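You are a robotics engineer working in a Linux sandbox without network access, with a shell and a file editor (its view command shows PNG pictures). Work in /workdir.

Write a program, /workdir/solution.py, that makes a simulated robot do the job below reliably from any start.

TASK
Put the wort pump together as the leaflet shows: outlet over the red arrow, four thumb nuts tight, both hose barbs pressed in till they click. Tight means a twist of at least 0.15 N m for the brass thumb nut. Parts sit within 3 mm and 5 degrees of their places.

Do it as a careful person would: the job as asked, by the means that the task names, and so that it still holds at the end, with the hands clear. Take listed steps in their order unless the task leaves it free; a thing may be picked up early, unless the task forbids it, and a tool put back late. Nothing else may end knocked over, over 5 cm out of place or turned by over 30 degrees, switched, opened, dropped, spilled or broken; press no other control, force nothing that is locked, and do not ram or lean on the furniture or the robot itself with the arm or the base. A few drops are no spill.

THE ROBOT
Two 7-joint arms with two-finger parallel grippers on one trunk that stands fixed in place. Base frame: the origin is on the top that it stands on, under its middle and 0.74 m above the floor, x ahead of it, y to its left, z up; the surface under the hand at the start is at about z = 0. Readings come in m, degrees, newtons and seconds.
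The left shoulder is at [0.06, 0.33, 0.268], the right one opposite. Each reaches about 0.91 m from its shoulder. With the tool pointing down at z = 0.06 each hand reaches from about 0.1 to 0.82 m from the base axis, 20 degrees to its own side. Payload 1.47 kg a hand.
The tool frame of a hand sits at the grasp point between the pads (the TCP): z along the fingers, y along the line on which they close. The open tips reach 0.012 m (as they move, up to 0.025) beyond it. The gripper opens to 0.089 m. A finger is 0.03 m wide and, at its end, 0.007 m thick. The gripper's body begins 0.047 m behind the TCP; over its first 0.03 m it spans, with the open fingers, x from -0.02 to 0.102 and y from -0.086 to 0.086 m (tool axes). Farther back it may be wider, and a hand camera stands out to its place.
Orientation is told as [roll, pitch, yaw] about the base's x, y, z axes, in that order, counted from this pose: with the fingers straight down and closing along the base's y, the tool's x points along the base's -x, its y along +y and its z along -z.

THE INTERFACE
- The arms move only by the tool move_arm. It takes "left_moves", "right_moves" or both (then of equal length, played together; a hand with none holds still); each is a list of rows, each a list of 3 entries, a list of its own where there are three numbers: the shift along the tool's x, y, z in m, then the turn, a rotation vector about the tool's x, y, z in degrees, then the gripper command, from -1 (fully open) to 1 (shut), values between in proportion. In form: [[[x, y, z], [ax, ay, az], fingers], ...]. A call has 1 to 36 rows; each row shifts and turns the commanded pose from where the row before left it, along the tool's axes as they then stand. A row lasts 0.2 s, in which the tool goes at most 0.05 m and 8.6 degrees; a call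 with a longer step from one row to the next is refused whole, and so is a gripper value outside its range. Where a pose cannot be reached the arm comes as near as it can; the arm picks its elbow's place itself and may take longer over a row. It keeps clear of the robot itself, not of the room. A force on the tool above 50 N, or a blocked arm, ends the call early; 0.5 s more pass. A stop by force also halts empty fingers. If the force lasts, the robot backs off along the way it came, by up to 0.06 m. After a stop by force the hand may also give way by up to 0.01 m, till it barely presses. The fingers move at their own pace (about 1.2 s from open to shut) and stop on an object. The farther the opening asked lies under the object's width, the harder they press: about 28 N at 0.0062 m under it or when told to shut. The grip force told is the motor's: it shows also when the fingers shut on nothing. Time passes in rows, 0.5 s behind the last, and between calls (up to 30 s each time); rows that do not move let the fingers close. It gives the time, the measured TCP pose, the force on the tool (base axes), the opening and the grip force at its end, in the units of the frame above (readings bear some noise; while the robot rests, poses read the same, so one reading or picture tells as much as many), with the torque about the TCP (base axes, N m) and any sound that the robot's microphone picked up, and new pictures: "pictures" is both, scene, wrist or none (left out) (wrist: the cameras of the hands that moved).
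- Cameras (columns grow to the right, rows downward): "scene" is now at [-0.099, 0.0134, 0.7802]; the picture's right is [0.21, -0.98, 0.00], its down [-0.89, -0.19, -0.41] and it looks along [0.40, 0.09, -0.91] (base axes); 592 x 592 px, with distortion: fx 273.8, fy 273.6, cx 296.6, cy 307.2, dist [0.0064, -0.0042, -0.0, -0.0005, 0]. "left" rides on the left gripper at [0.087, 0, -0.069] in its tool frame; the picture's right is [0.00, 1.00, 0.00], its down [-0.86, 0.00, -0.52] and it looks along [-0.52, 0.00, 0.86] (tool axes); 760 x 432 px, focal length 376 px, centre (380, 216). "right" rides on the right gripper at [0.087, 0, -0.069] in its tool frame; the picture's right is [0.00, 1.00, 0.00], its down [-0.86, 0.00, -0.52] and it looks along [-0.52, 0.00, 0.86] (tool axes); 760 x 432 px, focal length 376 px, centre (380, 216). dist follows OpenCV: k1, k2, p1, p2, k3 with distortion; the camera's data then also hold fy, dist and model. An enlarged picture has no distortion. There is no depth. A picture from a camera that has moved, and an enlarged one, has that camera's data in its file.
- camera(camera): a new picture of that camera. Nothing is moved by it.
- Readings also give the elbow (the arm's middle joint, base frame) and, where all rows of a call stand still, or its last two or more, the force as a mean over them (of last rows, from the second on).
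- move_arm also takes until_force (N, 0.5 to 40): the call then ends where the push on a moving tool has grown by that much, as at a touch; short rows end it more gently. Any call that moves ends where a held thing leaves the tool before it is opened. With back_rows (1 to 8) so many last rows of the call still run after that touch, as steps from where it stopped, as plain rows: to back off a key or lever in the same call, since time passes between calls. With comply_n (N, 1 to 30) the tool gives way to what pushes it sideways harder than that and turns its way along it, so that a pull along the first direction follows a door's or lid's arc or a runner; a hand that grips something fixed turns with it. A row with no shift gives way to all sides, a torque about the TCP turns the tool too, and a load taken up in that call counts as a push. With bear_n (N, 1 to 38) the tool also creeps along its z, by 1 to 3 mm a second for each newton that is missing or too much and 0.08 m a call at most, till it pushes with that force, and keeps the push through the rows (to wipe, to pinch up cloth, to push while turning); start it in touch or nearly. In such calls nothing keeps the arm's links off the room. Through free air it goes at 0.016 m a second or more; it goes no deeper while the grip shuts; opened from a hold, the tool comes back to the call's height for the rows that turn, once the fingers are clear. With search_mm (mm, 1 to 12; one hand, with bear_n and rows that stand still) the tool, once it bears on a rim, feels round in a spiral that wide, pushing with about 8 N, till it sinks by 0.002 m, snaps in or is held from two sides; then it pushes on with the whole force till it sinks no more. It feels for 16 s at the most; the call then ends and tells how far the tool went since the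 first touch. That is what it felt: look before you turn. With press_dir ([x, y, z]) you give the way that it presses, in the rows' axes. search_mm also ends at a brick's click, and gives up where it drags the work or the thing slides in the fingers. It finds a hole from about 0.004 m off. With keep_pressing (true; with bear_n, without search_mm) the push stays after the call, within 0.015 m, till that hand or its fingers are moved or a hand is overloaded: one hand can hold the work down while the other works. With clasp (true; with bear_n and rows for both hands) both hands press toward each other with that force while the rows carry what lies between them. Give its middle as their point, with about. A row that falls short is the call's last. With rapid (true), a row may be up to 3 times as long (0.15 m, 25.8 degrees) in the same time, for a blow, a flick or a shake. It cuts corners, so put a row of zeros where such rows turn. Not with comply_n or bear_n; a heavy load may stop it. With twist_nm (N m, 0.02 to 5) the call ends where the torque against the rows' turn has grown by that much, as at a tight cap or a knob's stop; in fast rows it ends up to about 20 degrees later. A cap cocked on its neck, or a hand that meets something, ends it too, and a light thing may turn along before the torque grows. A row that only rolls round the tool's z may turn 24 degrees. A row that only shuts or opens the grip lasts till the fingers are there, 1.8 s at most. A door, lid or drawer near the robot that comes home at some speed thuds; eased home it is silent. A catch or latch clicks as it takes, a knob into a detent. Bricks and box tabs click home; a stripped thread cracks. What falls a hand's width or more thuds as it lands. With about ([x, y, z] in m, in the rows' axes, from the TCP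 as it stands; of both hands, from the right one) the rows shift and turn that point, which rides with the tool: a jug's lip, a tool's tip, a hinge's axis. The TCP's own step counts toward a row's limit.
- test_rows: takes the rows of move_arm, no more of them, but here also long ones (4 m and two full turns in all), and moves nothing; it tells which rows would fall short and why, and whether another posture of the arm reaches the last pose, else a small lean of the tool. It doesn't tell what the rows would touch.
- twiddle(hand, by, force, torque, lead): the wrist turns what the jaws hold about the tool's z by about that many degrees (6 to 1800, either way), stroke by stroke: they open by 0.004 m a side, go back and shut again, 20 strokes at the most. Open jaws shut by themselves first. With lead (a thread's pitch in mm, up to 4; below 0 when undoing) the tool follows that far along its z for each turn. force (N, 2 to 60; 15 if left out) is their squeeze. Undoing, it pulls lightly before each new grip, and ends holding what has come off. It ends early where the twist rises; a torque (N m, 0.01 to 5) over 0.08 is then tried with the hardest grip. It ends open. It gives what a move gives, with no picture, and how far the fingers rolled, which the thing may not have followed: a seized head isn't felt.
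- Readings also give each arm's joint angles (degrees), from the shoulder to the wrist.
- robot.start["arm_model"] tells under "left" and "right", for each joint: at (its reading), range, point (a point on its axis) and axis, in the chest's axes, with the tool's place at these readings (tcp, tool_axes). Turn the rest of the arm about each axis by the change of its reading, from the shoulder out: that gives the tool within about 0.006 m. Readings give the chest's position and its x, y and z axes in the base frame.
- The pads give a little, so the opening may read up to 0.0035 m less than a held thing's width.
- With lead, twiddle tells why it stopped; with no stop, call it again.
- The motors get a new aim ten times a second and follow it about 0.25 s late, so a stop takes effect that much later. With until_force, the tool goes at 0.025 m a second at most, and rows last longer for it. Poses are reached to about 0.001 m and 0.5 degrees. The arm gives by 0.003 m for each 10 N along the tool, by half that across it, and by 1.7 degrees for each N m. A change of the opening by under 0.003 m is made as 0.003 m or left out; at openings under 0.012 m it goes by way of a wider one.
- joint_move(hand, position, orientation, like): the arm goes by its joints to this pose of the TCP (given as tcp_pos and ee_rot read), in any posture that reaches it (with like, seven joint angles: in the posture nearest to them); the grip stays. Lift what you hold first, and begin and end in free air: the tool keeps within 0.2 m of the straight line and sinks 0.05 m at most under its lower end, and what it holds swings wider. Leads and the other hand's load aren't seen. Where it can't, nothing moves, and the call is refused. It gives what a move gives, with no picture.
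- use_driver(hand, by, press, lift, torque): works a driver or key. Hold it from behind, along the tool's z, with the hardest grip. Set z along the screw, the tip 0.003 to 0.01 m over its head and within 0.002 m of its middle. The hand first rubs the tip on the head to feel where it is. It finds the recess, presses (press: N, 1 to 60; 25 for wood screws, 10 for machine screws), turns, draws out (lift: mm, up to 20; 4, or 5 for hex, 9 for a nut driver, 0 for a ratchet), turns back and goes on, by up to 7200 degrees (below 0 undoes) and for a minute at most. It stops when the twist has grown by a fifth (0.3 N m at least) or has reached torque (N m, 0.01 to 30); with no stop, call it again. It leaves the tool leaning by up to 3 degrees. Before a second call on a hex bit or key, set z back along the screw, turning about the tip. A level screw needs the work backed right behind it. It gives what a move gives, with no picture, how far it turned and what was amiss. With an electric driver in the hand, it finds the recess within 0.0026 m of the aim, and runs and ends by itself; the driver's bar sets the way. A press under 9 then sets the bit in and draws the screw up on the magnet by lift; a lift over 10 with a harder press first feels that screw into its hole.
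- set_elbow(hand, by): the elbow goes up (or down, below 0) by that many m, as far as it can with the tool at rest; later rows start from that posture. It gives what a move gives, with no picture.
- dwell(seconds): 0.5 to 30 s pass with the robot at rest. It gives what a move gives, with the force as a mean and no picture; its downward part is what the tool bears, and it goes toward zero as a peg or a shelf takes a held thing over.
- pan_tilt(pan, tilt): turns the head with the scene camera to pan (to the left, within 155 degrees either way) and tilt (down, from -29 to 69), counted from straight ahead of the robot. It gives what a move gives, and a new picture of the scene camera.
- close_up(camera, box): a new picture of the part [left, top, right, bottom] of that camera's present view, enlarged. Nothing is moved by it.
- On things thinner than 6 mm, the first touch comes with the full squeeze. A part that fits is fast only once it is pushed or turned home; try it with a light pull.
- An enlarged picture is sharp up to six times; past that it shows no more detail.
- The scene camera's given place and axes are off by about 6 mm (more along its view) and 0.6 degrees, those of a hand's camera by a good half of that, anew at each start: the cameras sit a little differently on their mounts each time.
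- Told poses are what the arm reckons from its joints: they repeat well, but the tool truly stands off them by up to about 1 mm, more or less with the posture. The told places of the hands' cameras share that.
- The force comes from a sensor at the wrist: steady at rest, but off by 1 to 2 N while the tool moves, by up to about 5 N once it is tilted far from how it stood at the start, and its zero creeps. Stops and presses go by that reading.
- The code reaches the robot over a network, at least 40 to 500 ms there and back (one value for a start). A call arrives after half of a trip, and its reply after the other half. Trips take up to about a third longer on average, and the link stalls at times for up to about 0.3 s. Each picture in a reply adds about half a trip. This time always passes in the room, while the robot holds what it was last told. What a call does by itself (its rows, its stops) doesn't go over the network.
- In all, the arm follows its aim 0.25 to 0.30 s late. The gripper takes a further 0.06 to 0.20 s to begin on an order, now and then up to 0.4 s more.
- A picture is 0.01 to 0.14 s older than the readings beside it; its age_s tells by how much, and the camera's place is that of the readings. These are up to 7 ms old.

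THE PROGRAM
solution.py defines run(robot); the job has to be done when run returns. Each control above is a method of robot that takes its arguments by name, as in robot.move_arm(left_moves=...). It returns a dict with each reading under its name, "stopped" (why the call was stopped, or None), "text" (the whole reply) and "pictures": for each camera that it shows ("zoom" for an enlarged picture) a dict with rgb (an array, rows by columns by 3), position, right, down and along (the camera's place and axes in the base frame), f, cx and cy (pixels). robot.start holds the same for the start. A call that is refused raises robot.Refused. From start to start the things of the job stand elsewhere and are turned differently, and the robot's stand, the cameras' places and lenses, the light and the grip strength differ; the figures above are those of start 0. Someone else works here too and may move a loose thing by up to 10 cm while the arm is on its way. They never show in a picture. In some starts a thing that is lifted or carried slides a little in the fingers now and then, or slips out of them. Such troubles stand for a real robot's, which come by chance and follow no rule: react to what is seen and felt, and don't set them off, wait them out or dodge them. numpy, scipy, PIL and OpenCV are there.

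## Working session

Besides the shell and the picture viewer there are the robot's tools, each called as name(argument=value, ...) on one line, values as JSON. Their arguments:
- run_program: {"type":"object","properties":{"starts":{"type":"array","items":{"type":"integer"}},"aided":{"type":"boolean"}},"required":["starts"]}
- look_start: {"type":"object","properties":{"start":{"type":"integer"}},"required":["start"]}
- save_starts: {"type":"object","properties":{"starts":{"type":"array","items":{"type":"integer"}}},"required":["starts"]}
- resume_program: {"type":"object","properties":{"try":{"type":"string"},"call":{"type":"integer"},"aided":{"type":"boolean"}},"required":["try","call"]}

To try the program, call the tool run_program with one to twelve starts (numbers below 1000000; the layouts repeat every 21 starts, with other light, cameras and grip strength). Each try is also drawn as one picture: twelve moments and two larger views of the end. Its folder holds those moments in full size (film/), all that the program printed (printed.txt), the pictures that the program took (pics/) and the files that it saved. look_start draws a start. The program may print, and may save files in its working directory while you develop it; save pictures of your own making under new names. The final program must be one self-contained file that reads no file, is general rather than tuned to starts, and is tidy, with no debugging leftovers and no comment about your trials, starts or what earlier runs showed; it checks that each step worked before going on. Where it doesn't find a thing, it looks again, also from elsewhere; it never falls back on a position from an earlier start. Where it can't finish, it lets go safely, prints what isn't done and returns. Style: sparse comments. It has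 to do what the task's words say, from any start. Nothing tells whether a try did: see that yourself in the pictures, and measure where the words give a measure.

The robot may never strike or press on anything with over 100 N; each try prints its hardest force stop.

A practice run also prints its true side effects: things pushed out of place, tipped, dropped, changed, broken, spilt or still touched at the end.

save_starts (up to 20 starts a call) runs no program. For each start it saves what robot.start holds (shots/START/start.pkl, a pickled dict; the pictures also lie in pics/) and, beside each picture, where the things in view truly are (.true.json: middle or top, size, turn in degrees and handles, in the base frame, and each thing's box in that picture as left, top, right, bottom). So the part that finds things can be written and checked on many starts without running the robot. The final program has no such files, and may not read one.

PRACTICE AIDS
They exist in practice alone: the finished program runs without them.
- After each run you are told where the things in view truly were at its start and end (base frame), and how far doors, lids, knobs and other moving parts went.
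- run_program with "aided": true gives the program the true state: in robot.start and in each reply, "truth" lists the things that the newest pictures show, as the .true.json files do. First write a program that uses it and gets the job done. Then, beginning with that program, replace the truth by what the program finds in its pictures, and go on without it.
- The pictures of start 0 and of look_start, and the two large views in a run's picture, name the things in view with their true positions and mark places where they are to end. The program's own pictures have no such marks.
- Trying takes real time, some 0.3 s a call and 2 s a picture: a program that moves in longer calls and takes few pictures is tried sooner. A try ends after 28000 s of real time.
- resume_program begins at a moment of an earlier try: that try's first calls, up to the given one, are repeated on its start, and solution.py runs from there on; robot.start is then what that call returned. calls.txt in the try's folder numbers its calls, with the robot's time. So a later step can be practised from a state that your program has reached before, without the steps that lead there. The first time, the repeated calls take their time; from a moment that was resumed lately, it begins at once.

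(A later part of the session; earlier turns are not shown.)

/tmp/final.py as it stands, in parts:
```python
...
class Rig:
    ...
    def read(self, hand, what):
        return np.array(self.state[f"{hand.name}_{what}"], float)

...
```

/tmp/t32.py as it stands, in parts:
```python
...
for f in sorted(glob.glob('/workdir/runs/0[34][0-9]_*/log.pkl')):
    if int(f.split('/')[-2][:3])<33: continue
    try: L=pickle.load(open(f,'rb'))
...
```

run_program(starts=[259,231,244,227,222,238], aided=true)

```text
start 259: the program ran to its end; ended at 471 s after 143 calls; force stops 0; side effects: none; picture: runs/043_start259/film.png
truly, at the start (base frame, m): pump motor middle [0.297, 0.105, 0.065], turned -142.0 degrees; pump housing middle [0.441, 0.212, 0.025], turned 169.0 degrees; thrust washer middle [0.085, -0.141, 0.039], turned -135.0 degrees; impeller middle [0.561, 0.252, 0.012], turned -148.0 degrees; thrust washer middle [0.046, -0.103, 0.039], turned -135.0 degrees; housing seal middle [0.141, -0.042, 0.039], turned -135.0 degrees; pump cover middle [0.51, 0.367, 0.014], turned -73.0 degrees; stud sleeve middle [0.203, 0.196, 0.009], turned 145.0 degrees; stud sleeve middle [0.331, 0.343, 0.009], turned 89.0 degrees; brass thumb nut middle [0.413, 0.076, 0.008], turned 127.0 degrees; brass thumb nut middle [0.26, -0.132, 0.008], turned -52.0 degrees; brass thumb nut middle [0.103, 0.241, 0.008], turned 114.0 degrees; brass thumb nut middle [-0.036, -0.115, 0.008], turned 88.0 degrees; blue hose barb middle [0.103, -0.246, 0.011], turned -30.0 degrees; red hose barb middle [0.213, 0.049, 0.011], turned -149.0 degrees; leaflet middle [0.54, -0.018, 0.133], turned -135.0 degrees
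truly, at the end (base frame, m): pump motor middle [0.297, 0.105, 0.065], turned -142.0 degrees; pump housing middle [0.441, 0.212, 0.025], turned 169.0 degrees; ceramic shaft middle [0.124, -0.18, 0.028], turned -135.0 degrees; thrust washer middle [0.085, -0.141, 0.039], turned -135.0 degrees; impeller middle [0.561, 0.252, 0.012], turned -148.0 degrees; thrust washer middle [0.046, -0.103, 0.039], turned -135.0 degrees; housing seal middle [0.141, -0.042, 0.039], turned -135.0 degrees; pump cover middle [0.51, 0.367, 0.014], turned -73.0 degrees; stud sleeve middle [0.203, 0.196, 0.009], turned 145.0 degrees; stud sleeve middle [0.309, 0.472, 0.009], turned 35.0 degrees; stud sleeve middle [0.233, 0.347, 0.009], turned 8.0 degrees; stud sleeve middle [0.331, 0.343, 0.009], turned 89.0 degrees; brass thumb nut middle [0.413, 0.076, 0.008], turned 127.0 degrees; brass thumb nut middle [0.26, -0.132, 0.008], turned -52.0 degrees; brass thumb nut middle [0.103, 0.241, 0.008], turned 114.0 degrees; brass thumb nut middle [-0.036, -0.115, 0.008], turned 88.0 degrees
targets 7 stops 0

start 231: the program ran to its end; ended at 396 s after 85 calls; force stops 0; side effects: none; picture: runs/043_start231/film.png
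truly, at the start (base frame, m): pump motor middle [0.255, 0.157, 0.065], turned 21.0 degrees; pump housing middle [0.437, 0.231, 0.025], turned 52.0 degrees; thrust washer middle [0.12, -0.106, 0.039], turned -135.0 degrees; impeller middle [0.332, 0.41, 0.012], turned -127.0 degrees; thrust washer middle [0.081, -0.067, 0.039], turned -135.0 degrees; housing seal middle [0.177, -0.007, 0.039], turned -135.0 degrees; pump cover middle [0.47, 0.421, 0.014], turned -136.0 degrees; stud sleeve middle [0.513, 0.133, 0.009], turned -30.0 degrees; stud sleeve middle [0.312, 0.335, 0.009], turned 160.0 degrees; stud sleeve middle [0.21, 0.283, 0.009], turned 180.0 degrees; stud sleeve middle [0.654, 0.263, 0.009], turned -67.0 degrees; brass thumb nut middle [0.044, -0.171, 0.008], turned 159.0 degrees; brass thumb nut middle [0.347, 0.034, 0.008], turned 60.0 degrees; brass thumb nut middle [0.157, -0.244, 0.008], turned -118.0 degrees; brass thumb nut middle [-0.061, 0.092, 0.008], turned -137.0 degrees; blue hose barb middle [0.237, -0.164, 0.011], turned -10.0 degrees
truly, at the end (base frame, m): pump motor middle [0.255, 0.157, 0.065], turned 21.0 degrees; pump housing middle [0.437, 0.231, 0.025], turned 52.0 degrees; ceramic shaft middle [0.159, -0.145, 0.028], turned -135.0 degrees; thrust washer middle [0.12, -0.106, 0.039], turned -135.0 degrees; impeller middle [0.332, 0.41, 0.012], turned -127.0 degrees; thrust washer middle [0.081, -0.067, 0.039], turned -135.0 degrees; housing seal middle [0.177, -0.007, 0.039], turned -135.0 degrees; pump cover middle [0.47, 0.421, 0.014], turned -136.0 degrees; stud sleeve middle [0.513, 0.133, 0.009], turned -30.0 degrees; stud sleeve middle [0.312, 0.335, 0.009], turned 160.0 degrees; stud sleeve middle [0.21, 0.283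, 0.009], turned 180.0 degrees; stud sleeve middle [0.654, 0.263, 0.009], turned -67.0 degrees; brass thumb nut middle [0.044, -0.171, 0.008], turned 159.0 degrees; brass thumb nut middle [0.347, 0.034, 0.008], turned 60.0 degrees; brass thumb nut middle [0.157, -0.244, 0.008], turned -118.0 degrees; brass thumb nut middle [-0.061, 0.092, 0.008], turned -137.0 degrees
targets 2 stops 0

start 244: the program ran to its end; ended at 491 s after 158 calls; force stops 0; side effects: none; picture: runs/043_start244/film.png
truly, at the start (base frame, m): pump motor middle [0.347, 0.031, 0.065], turned -16.0 degrees; pump housing middle [0.52, 0.115, 0.025], turned -168.0 degrees; ceramic shaft middle [0.123, -0.195, 0.028], turned -141.0 degrees; thrust washer middle [0.089, -0.152, 0.039], turned -141.0 degrees; impeller middle [0.164, 0.192, 0.012], turned 4.0 degrees; thrust washer middle [0.054, -0.109, 0.039], turned -141.0 degrees; housing seal middle [0.156, -0.059, 0.039], turned -141.0 degrees; pump cover middle [0.726, 0.179, 0.014], turned -140.0 degrees; stud sleeve middle [0.537, 0.328, 0.009], turned 60.0 degrees; stud sleeve middle [0.566, 0.287, 0.009], turned -26.0 degrees; stud sleeve middle [0.442, 0.206, 0.009], turned 132.0 degrees; stud sleeve middle [0.47, 0.246, 0.009], turned 28.0 degrees; brass thumb nut middle [0.312, 0.219, 0.008], turned 72.0 degrees; brass thumb nut middle [0.237, 0.267, 0.008], turned -73.0 degrees; brass thumb nut middle [0.294, -0.154, 0.008], turned -104.0 degrees; brass thumb nut middle [0.22, 0.148, 0.008], turned 8.0 degrees
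truly, at the end (base frame, m): pump motor middle [0.347, 0.031, 0.065], turned -16.0 degrees; pump housing middle [0.52, 0.115, 0.025], turned -168.0 degrees; ceramic shaft middle [0.123, -0.195, 0.028], turned -141.0 degrees; thrust washer middle [0.089, -0.152, 0.039], turned -141.0 degrees; impeller middle [0.164, 0.192, 0.012], turned 4.0 degrees; thrust washer middle [0.054, -0.109, 0.039], turned -141.0 degrees; housing seal middle [0.156, -0.059, 0.039], turned -141.0 degrees; pump cover middle [0.726, 0.179, 0.014], turned -140.0 degrees; stud sleeve middle [0.442, 0.206, 0.009], turned 132.0 degrees; brass thumb nut middle [0.312, 0.219, 0.008], turned 72.0 degrees; brass thumb nut middle [0.237, 0.267, 0.008], turned -73.0 degrees; brass thumb nut middle [0.294, -0.154, 0.008], turned -104.0 degrees; brass thumb nut middle [0.22, 0.148, 0.008], turned 8.0 degrees; blue hose barb middle [0.232, -0.226, 0.011], turned -11.0 degrees; red hose barb middle [0.03, -0.213, 0.011], turned 14.0 degrees; pump parts board middle [0.143, -0.108, 0.021], turned -141.0 degrees
targets 7 stops 0

start 227: the program ran to its end; ended at 472 s after 198 calls; force stops 0; side effects: none; picture: runs/043_start227/film.png
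truly, at the start (base frame, m): pump motor middle [0.405, -0.119, 0.065], turned 110.0 degrees; pump housing middle [0.422, 0.064, 0.025], turned -89.0 degrees; ceramic shaft middle [0.465, -0.429, 0.028], turned -100.0 degrees; thrust washer middle [0.411, -0.42, 0.039], turned -100.0 degrees; impeller middle [0.253, 0.043, 0.012], turned 132.0 degrees; thrust washer middle [0.357, -0.411, 0.039], turned -100.0 degrees; housing seal middle [0.4, -0.307, 0.039], turned -100.0 degrees; pump cover middle [0.507, 0.264, 0.014], turned 3.0 degrees; stud sleeve middle [0.519, -0.038, 0.009], turned 86.0 degrees; stud sleeve middle [0.429, 0.3, 0.009], turned -133.0 degrees; stud sleeve middle [0.428, 0.159, 0.009], turned -124.0 degrees; brass thumb nut middle [0.2, -0.082, 0.008], turned 89.0 degrees; brass thumb nut middle [0.268, -0.122, 0.008], turned -154.0 degrees; brass thumb nut middle [0.239, -0.382, 0.008], turned -93.0 degrees; brass thumb nut middle [0.23, -0.531, 0.008], turned -125.0 degrees; blue hose barb middle [0.289, -0.509, 0.011], turned -56.0 degrees
truly, at the end (base frame, m): pump motor middle [0.405, -0.119, 0.065], turned 110.0 degrees; pump housing middle [0.422, 0.064, 0.025], turned -89.0 degrees; ceramic shaft middle [0.465, -0.429, 0.028], turned -100.0 degrees; thrust washer middle [0.411, -0.42, 0.039], turned -100.0 degrees; impeller middle [0.253, 0.043, 0.012], turned 132.0 degrees; thrust washer middle [0.357, -0.411, 0.039], turned -100.0 degrees; housing seal middle [0.4, -0.307, 0.039], turned -100.0 degrees; pump cover middle [0.507, 0.264, 0.014], turned 3.0 degrees; stud sleeve middle [0.519, -0.038, 0.009], turned 86.0 degrees; stud sleeve middle [0.429, 0.3, 0.009], turned -133.0 degrees; stud sleeve middle [0.428, 0.159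, 0.009], turned -124.0 degrees; brass thumb nut middle [0.2, -0.082, 0.008], turned 89.0 degrees; brass thumb nut middle [0.268, -0.122, 0.008], turned -154.0 degrees; brass thumb nut middle [0.239, -0.382, 0.008], turned -93.0 degrees; brass thumb nut middle [0.23, -0.531, 0.008], turned -125.0 degrees; blue hose barb middle [0.289, -0.509, 0.011], turned -56.0 degrees
targets 12 stops 0

start 222: the program ran to its end; ended at 490 s after 150 calls; force stops 0; side effects: none; picture: runs/043_start222/film.png
truly, at the start (base frame, m): pump motor middle [0.266, 0.118, 0.065], turned 143.0 degrees; pump housing middle [0.471, 0.167, 0.025], turned -165.0 degrees; thrust washer middle [0.086, -0.179, 0.039], turned -133.0 degrees; impeller middle [0.712, 0.076, 0.012], turned -173.0 degrees; thrust washer middle [0.046, -0.142, 0.039], turned -133.0 degrees; housing seal middle [0.139, -0.078, 0.039], turned -133.0 degrees; pump cover middle [0.516, 0.345, 0.014], turned -118.0 degrees; stud sleeve middle [0.413, 0.049, 0.009], turned 145.0 degrees; stud sleeve middle [0.373, 0.377, 0.009], turned -154.0 degrees; brass thumb nut middle [0.226, 0.011, 0.008], turned -125.0 degrees; brass thumb nut middle [0.198, -0.242, 0.008], turned 39.0 degrees; brass thumb nut middle [0.097, 0.088, 0.008], turned -145.0 degrees; blue hose barb middle [0.178, 0.206, 0.011], turned 96.0 degrees; red hose barb middle [0.339, -0.079, 0.011], turned 81.0 degrees; leaflet middle [0.531, -0.126, 0.133], turned -133.0 degrees; pump parts board middle [0.134, -0.128, 0.021], turned -133.0 degrees
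truly, at the end (base frame, m): pump motor middle [0.266, 0.118, 0.065], turned 143.0 degrees; pump housing middle [0.471, 0.167, 0.025], turned -165.0 degrees; ceramic shaft middle [0.127, -0.216, 0.028], turned -133.0 degrees; thrust washer middle [0.086, -0.179, 0.039], turned -133.0 degrees; impeller middle [0.712, 0.076, 0.012], turned -173.0 degrees; thrust washer middle [0.046, -0.142, 0.039], turned -133.0 degrees; housing seal middle [0.139, -0.078, 0.039], turned -133.0 degrees; pump cover middle [0.516, 0.345, 0.014], turned -118.0 degrees; stud sleeve middle [0.287, 0.24, 0.009], turned 75.0 degrees; stud sleeve middle [0.413, 0.049, 0.009], turned 145.0 degrees; stud sleeve middle [0.373, 0.377, 0.009], turned -154.0 degrees; stud sleeve middle [0.32, 0.282, 0.009], turned -31.0 degrees; brass thumb nut middle [0.226, 0.011, 0.008], turned -125.0 degrees; brass thumb nut middle [0.198, -0.242, 0.008], turned 39.0 degrees; brass thumb nut middle [0.097, 0.088, 0.008], turned -145.0 degrees; blue hose barb middle [0.178, 0.206, 0.011], turned 96.0 degrees
targets 6 stops 0

start 238: the program ran to its end; ended at 557 s after 172 calls; force stops 0; side effects: none; picture: runs/043_start238/film.png
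truly, at the start (base frame, m): pump motor middle [0.297, 0.105, 0.065], turned -142.0 degrees; pump housing middle [0.441, 0.212, 0.025], turned 169.0 degrees; thrust washer middle [0.085, -0.141, 0.039], turned -135.0 degrees; impeller middle [0.561, 0.252, 0.012], turned -148.0 degrees; thrust washer middle [0.046, -0.103, 0.039], turned -135.0 degrees; housing seal middle [0.141, -0.042, 0.039], turned -135.0 degrees; pump cover middle [0.51, 0.367, 0.014], turned -73.0 degrees; stud sleeve middle [0.203, 0.196, 0.009], turned 145.0 degrees; stud sleeve middle [0.309, 0.472, 0.009], turned 35.0 degrees; stud sleeve middle [0.233, 0.347, 0.009], turned 8.0 degrees; stud sleeve middle [0.331, 0.343, 0.009], turned 89.0 degrees; brass thumb nut middle [0.413, 0.076, 0.008], turned 127.0 degrees; brass thumb nut middle [0.26, -0.132, 0.008], turned -52.0 degrees; brass thumb nut middle [0.103, 0.241, 0.008], turned 114.0 degrees; brass thumb nut middle [-0.036, -0.115, 0.008], turned 88.0 degrees; blue hose barb middle [0.103, -0.246, 0.011], turned -30.0 degrees
truly, at the end (base frame, m): pump motor middle [0.297, 0.105, 0.065], turned -142.0 degrees; pump housing middle [0.441, 0.212, 0.025], turned 169.0 degrees; ceramic shaft middle [0.124, -0.18, 0.028], turned -135.0 degrees; thrust washer middle [0.085, -0.141, 0.039], turned -135.0 degrees; impeller middle [0.561, 0.252, 0.012], turned -148.0 degrees; thrust washer middle [0.046, -0.103, 0.039], turned -135.0 degrees; housing seal middle [0.141, -0.042, 0.039], turned -135.0 degrees; pump cover middle [0.51, 0.367, 0.014], turned -73.0 degrees; stud sleeve middle [0.203, 0.196, 0.009], turned 145.0 degrees; stud sleeve middle [0.309, 0.472, 0.009], turned 35.0 degrees; stud sleeve middle [0.233, 0.347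, 0.009], turned 8.0 degrees; stud sleeve middle [0.331, 0.343, 0.009], turned 89.0 degrees; brass thumb nut middle [0.413, 0.076, 0.008], turned 127.0 degrees; brass thumb nut middle [0.26, -0.132, 0.008], turned -52.0 degrees; brass thumb nut middle [0.103, 0.241, 0.008], turned 114.0 degrees; brass thumb nut middle [-0.036, -0.115, 0.008], turned 88.0 degrees
targets 8 stops 0
```

```bash
cd /workdir; cp final_v1.py solution.py; sed -i "s/\[:3\])<33/[:3])<43/" /tmp/t32.py; python /tmp/t32.py | sed -n '1,12p;33,40p'; for r in 042 043; do echo $r; cat runs/${r}_start{259,231,244,227,222,238}/out.txt | grep "SETBACK\|STRAYED\|REFUSED\|=== target\|Error" | sed 's/=== target.*/target/;s/STRAYED.*/STRAYED/' | cut -c1-70 | sort | uniq -c; done
```

```text
759
dev apart dq bulge sink | link-other link-self hand-other hand-self slack
043_start227 111 right [  5   8  55  59   0 247  89 225  59  12] False
043_start244 153 right [  7   8  30  82   0 302 416 178 411  46] False
043_start244 151 right [  4   7  30  47   0 215 430 358 412  44] False
043_start227 182 right [  6   7  35  50   0 289 412 312 383  37] False
043_start222 137 right [  8   7  30  68   0 403 440 308 219   5] False
043_start244 129 left [  5   7  59  81   0 367 364 369 328  25] False
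043_start238 160 left [  5   7  32  78   0 400 380 443 381  12] False
043_start244 130 left [  3   6  34  76   0 341 296 381 327  36] False
043_start227 98 right [  6   6  56  84   0 166 327 199 156  55] False
043_start259 101 right [  4   5  63  45   0 288  64 242  84   4] False
bulge pct [11. 48. 89. 96.] sink [ 0.  0.  6. 13.] apart [0.9 2.1 5.6 7.7]
bulge 0 645 [0.8 2.1 5.2]
bulge 40 96 [1.3 5.9 8. ]
bulge 80 18 [2.4 6.7 7.6]
bulge 120 0 
bulge 150 0 
bulge 170 0 
sink 0 757 [0.9 3.1 8. ]
042
     25    REFUSED joint_move it found no way there; nothing moved
      1 SETBACK no free way for the left arm
      1 SETBACK no free way for the right arm
      4 SETBACK the left arm refused a move: it found no way there; nothing mo
      4 SETBACK the right arm refused a move: it found no way there; nothing m
      1 SETBACK the right arm stopped: stopped (right hand): the force on the 
     56 target
043
     33    REFUSED joint_move it found no way there; nothing moved
      1 SETBACK no free way for the right arm
      5 SETBACK the left arm refused a move: it found no way there; nothing mo
      6 SETBACK the right arm refused a move: it found no way there; nothing m
     42 target
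```

```bash
cd /workdir; for s in 259 231 244 227 222 238; do for r in 042 043; do echo -n "$r $s: "; grep "SETBACK\|=== target\|^take\|^back" runs/${r}_start$s/out.txt | sed 's/=== target \[\(.*\)\].*/|/;s/SETBACK.*refused.*/REF/;s/SETBACK no free.*/NOWAY/;s/SETBACK.*stopped.*/STOP/;s/take.*/t/;s/back/b/' | tr '\n' ' '; echo; done; done; grep -B3 -A1 "SETBACK.*refused" runs/043_start2{44,22,38}/out.txt | cut -c1-150 | sed 's/runs.043_//;s/out.txt//' | head -70
```

```text
042 259: | t b | t b | t b | t b | STOP t b | t b | t b | t b | t b | t b | t b 
043 259: | t b | t b | t REF | t b | t REF | t b | t b 
042 231: | t b | REF t b | t b | t b | REF t b | | t b 
043 231: | REF t b REF | REF t b 
042 244: | t b | t b | t NOWAY | t b | t b | t b | t b | REF t b 
043 244: | t b | t b | REF t b | t b | t b | t b | t b 
042 227: | t b | t b | t b | t b | t b | t b | t b | t b | t b | t b | t b | t b | t b | t b 
043 227: | t b | t b | t REF | t b | t b | t b | t b | t b | t b | t b | t REF | t NOWAY 
042 222: | t b | t b | t b | t b | t b | t b REF | REF t b | t b 
043 222: | t b | t b | t b | t b | t b | t b REF 
042 238: | t b | t REF | t b | t b | t b | REF t REF | t b | t NOWAY 
043 238: | t b | t REF | t b | t b | t b | REF t b | t b | t b 
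start244/-   57 joint l t133.0 r225 [-0.0221, 0.143, 0.0724] [-0.3, 49.7, -0.1] F [-0.4, 0.7, -0.5] w 0.0316 0.1  
start244/-   REFUSED joint_move it found no way there; nothing moved
start244/-   REFUSED joint_move it found no way there; nothing moved
start244/:SETBACK the left arm refused a move: it found no way there; nothing moved
start244/-take right 12
--
start222/-   REFUSED joint_move it found no way there; nothing moved
start222/-   147 joint r t490.0 r1033 [0.2267, 0.1378, 0.1751] [0.6, 25.0, 149.9] F [0.6, 0.4, -0.3] w 0.0324 0.0  
start222/-   REFUSED joint_move it found no way there; nothing moved
start222/:SETBACK the right arm refused a move: it found no way there; nothing moved
start222/-real 1033 cpu 328
--
start238/-   REFUSED joint_move it found no way there; nothing moved
start238/-   61 joint r t169.1 r299 [-0.1193, 0.1364, 0.1215] [8.0, 24.3, 95.4] F [-0.9, 0.0, -0.2] w 0.0325 0.1  
start238/-   REFUSED joint_move it found no way there; nothing moved
start238/:SETBACK the right arm refused a move: it found no way there; nothing moved
start238/-=== target [-0.035  0.11   0.   ] real 299
--
start238/-   119 joint l t334.6 r539 [-0.0864, 0.1077, 0.0942] [-2.5, -13.2, -134.6] F [0.4, 0.2, 0.1] w 0.0315 0.1  
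start238/-   REFUSED joint_move it found no way there; nothing moved
start238/-   REFUSED joint_move it found no way there; nothing moved
start238/:SETBACK the left arm refused a move: it found no way there; nothing moved
start238/-take left 25
```

```bash
cd /workdir; grep -B9 "SETBACK.*refused\|SETBACK no free" runs/043_start2{59,27,31}/out.txt | cut -c1-110 | sed 's/runs.043_//;s/out.txt//;s/ F \[.*//;s/joint_move it found.*//' | head -90
```

```text
start259/-take left 25
start259/-   74 joint r t174.6 r265 [0.1166, -0.1388, 0.1569] [3.5, -15.5, 164.1]
start259/-   75 joint r t176.7 r267 [0.2342, -0.2285, 0.4556] [-0.1, -0.1, 124.6]
start259/-   76 joint l t209.0 r348 [0.3216, 0.129, 0.2423] [-35.5, -3.9, 179.2]
start259/-   77 joint l t211.6 r351 [0.041, -0.0972, 0.1157] [-12.5, -19.1, 89.0]
start259/-   78 joint l t213.6 r353 [-0.0058, -0.0879, 0.1186] [-6.4, -25.1, 87.0]
start259/-   REFUSED 
start259/-   REFUSED 
start259/-   REFUSED 
start259/:SETBACK the left arm refused a move: it found no way there; nothing moved
--
start259/-   102 joint r t312.0 r534 [-0.0215, -0.1281, 0.0773] [0.1, -0.1, 159.8]
start259/-   103 joint r t313.8 r536 [0.1128, -0.1141, 0.1557] [6.8, 3.9, 128.1]
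start259/-   104 joint r t315.8 r539 [0.2346, -0.2294, 0.4554] [0.1, -0.3, 90.1]
start259/-   105 joint l t321.6 r553 [0.2387, 0.0149, 0.3156] [-14.4, -3.7, 155.3]
start259/-   106 joint l t323.4 r556 [0.022, -0.0998, 0.1175] [-8.5, -16.9, 110.7]
start259/-   REFUSED 
start259/-   REFUSED 
start259/-   107 joint l t325.1 r558 [0.0092, -0.1124, 0.1129] [-6.4, -15.6, 109.3]
start259/-   REFUSED 
start259/:SETBACK the left arm refused a move: it found no way there; nothing moved
--
start227/-   65 joint l t139.4 r248 [-0.14, 0.189, 0.3583] [9.9, 11.6, 150.3]
start227/-   66 joint l t141.5 r251 [0.0719, 0.1049, 0.4071] [4.7, 5.9, -149.3]
start227/-   67 joint l t143.4 r253 [0.234, 0.2296, 0.4554] [-0.1, -0.2, -89.7]
start227/-   68 joint r t144.8 r255 [0.1837, 0.0353, 0.3175] [2.6, -6.8, 176.4]
start227/-   REFUSED 
start227/-   69 joint r t146.0 r256 [0.1083, 0.1098, 0.2149] [1.7, -10.0, -159.0]
start227/-   REFUSED 
start227/-   70 joint r t147.0 r257 [0.0601, 0.1298, 0.1588] [0.6, -11.5, -147.0]
start227/-   REFUSED 
start227/:SETBACK the right arm refused a move: it found no way there; nothing moved
--
start227/-   178 joint l t413.8 r661 [0.06, 0.5316, 0.4559] [-0.1, 0.0, 30.1]
start227/-   179 joint r t446.5 r884 [0.261, 0.0405, 0.7118] [-71.7, 30.7, 179.3]
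start227/-   180 joint r t448.0 r887 [-0.0259, -0.3032, 1.022] [-121.1, 26.2, -172.1]
start227/-   181 joint r t450.2 r888 [-0.2725, -0.2759, 0.9482] [-98.4, 32.9, -121.0]
start227/-   182 joint r t452.5 r891 [-0.4151, -0.0021, 0.5575] [-19.4, 34.6, -96.6]
start227/-   183 joint r t454.8 r893 [-0.2831, 0.1283, 0.2322] [7.0, 19.7, -146.6]
start227/-   REFUSED 
start227/-   REFUSED 
start227/-   REFUSED 
start227/:SETBACK the right arm refused a move: it found no way there; nothing moved
--
start227/-   185 joint l t460.5 r899 [0.3708, 0.1909, 0.1977] [36.5, 7.6, 122.9]
start227/-   186 joint l t463.1 r902 [0.1309, 0.013, 0.0534] [0.1, 50.1, 0.0]
start227/-   187 joint l t464.1 r904 [0.1673, 0.0283, 0.0861] [0.1, 50.0, 0.1]
start227/-   188 joint l t465.5 r905 [0.1231, 0.0414, 0.0533] [-0.2, 50.1, 29.9]
start227/-   189 joint l t466.8 r907 [0.2035, 0.0448, 0.1172] [-0.6, 50.1, 29.6]
start227/-   190 joint l t468.4 r908 [0.1227, -0.0148, 0.0537] [-0.2, 49.8, -30.3]
start227/-take right 47
start227/-   191 joint l t470.5 r911 [0.1978, 0.0184, 0.2573] [16.0, 18.4, -13.0]
start227/-   192 joint l t472.1 r913 [0.161, 0.1561, 0.4556] [-0.3, 0.1, -0.2]
start227/:SETBACK no free way for the right arm
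--
start231/-   43 joint l t216.2 r441 [0.1603, 0.5046, 0.4556] [0.0, -0.1, -6.2]
start231/-   44 joint l t218.5 r445 [-0.0406, 0.5045, 0.4551] [0.0, 0.0, 52.6]
start231/-   45 joint r t248.4 r514 [-0.2212, -0.085, 0.1058] [2.1, -15.6, -37.2]
start231/-   46 joint r t252.2 r519 [-0.2382, -0.008, 0.2812] [-7.8, -29.4, 141.1]
start231/-   REFUSED 
start231/-   47 joint r t254.0 r522 [-0.1633, -0.0574, 0.1846] [0.3, -20.6, 132.7]
start231/-   REFUSED 
start231/-   48 joint r t255.7 r524 [-0.1266, -0.09, 0.1383] [3.6, -15.6, 128.8]
start231/-   REFUSED 
start231/:SETBACK the right arm refused a move: it found no way there; nothing moved
--
start231/-   56 joint l t302.1 r617 [0.2018, 0.1879, 0.455] [0.0, 0.1, -113.9]
start231/-   57 joint r t333.8 r858 [-0.0929, -0.1747, 0.1206] [10.1, 36.2, 179.9]
start231/-   58 joint r t335.8 r861 [0.0582, -0.2033, 0.3437] [-47.1, 48.6, 120.7]
start231/-   59 joint r t337.6 r862 [0.0729, -0.0789, 0.3622] [-24.2, -0.9, 102.0]
start231/-   60 joint r t339.6 r865 [0.1172, 0.0403, 0.3113] [-11.8, 19.6, 113.7]
start231/-   REFUSED 
start231/-   61 joint r t341.5 r867 [0.1453, 0.0966, 0.2435] [-1.7, 25.3, 121.2]
start231/-   REFUSED 
start231/-   REFUSED 
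start231/:SETBACK the right arm refused a move: it found no way there; nothing moved
--
start231/-   64 joint l t357.7 r902 [-0.0485, 0.1727, 0.4183] [-11.0, 8.8, 130.7]
start231/-   65 joint l t359.8 r905 [-0.1943, 0.2117, 0.4598] [-13.6, 2.0, 42.4]
start231/-   66 joint l t362.2 r907 [-0.1852, 0.02, 0.1101] [0.1, -15.1, -29.9]
start231/-   67 joint l t363.9 r909 [-0.2758, 0.0764, 0.0846] [0.1, 0.1, -21.9]
start231/-   REFUSED 
start231/-   68 joint l t365.8 r912 [-0.2339, 0.0214, 0.0858] [4.5, -6.9, 4.1]
start231/-   REFUSED 
start231/-   69 joint l t367.5 r914 [-0.2091, -0.0046, 0.0929] [3.7, -11.1, 16.9]
start231/-   REFUSED 
start231/:SETBACK the left arm refused a move: it found no way there; nothing moved
```

```bash
cd /workdir; python final.py; cp solution.py final_v2.py; rm -rf src_v2; cp -r src src_v2; diff final_v1.py final_v2.py | grep -c '^[<>]'; grep -n "dbg\|keep(\|SHORT\|open(" solution.py; awk 'length>120' solution.py | wc -l; python -c "import ast;ast.parse(open('solution.py').read())"
```

```text
unused top []
unused attrs set()
2733 lines
38
0
```

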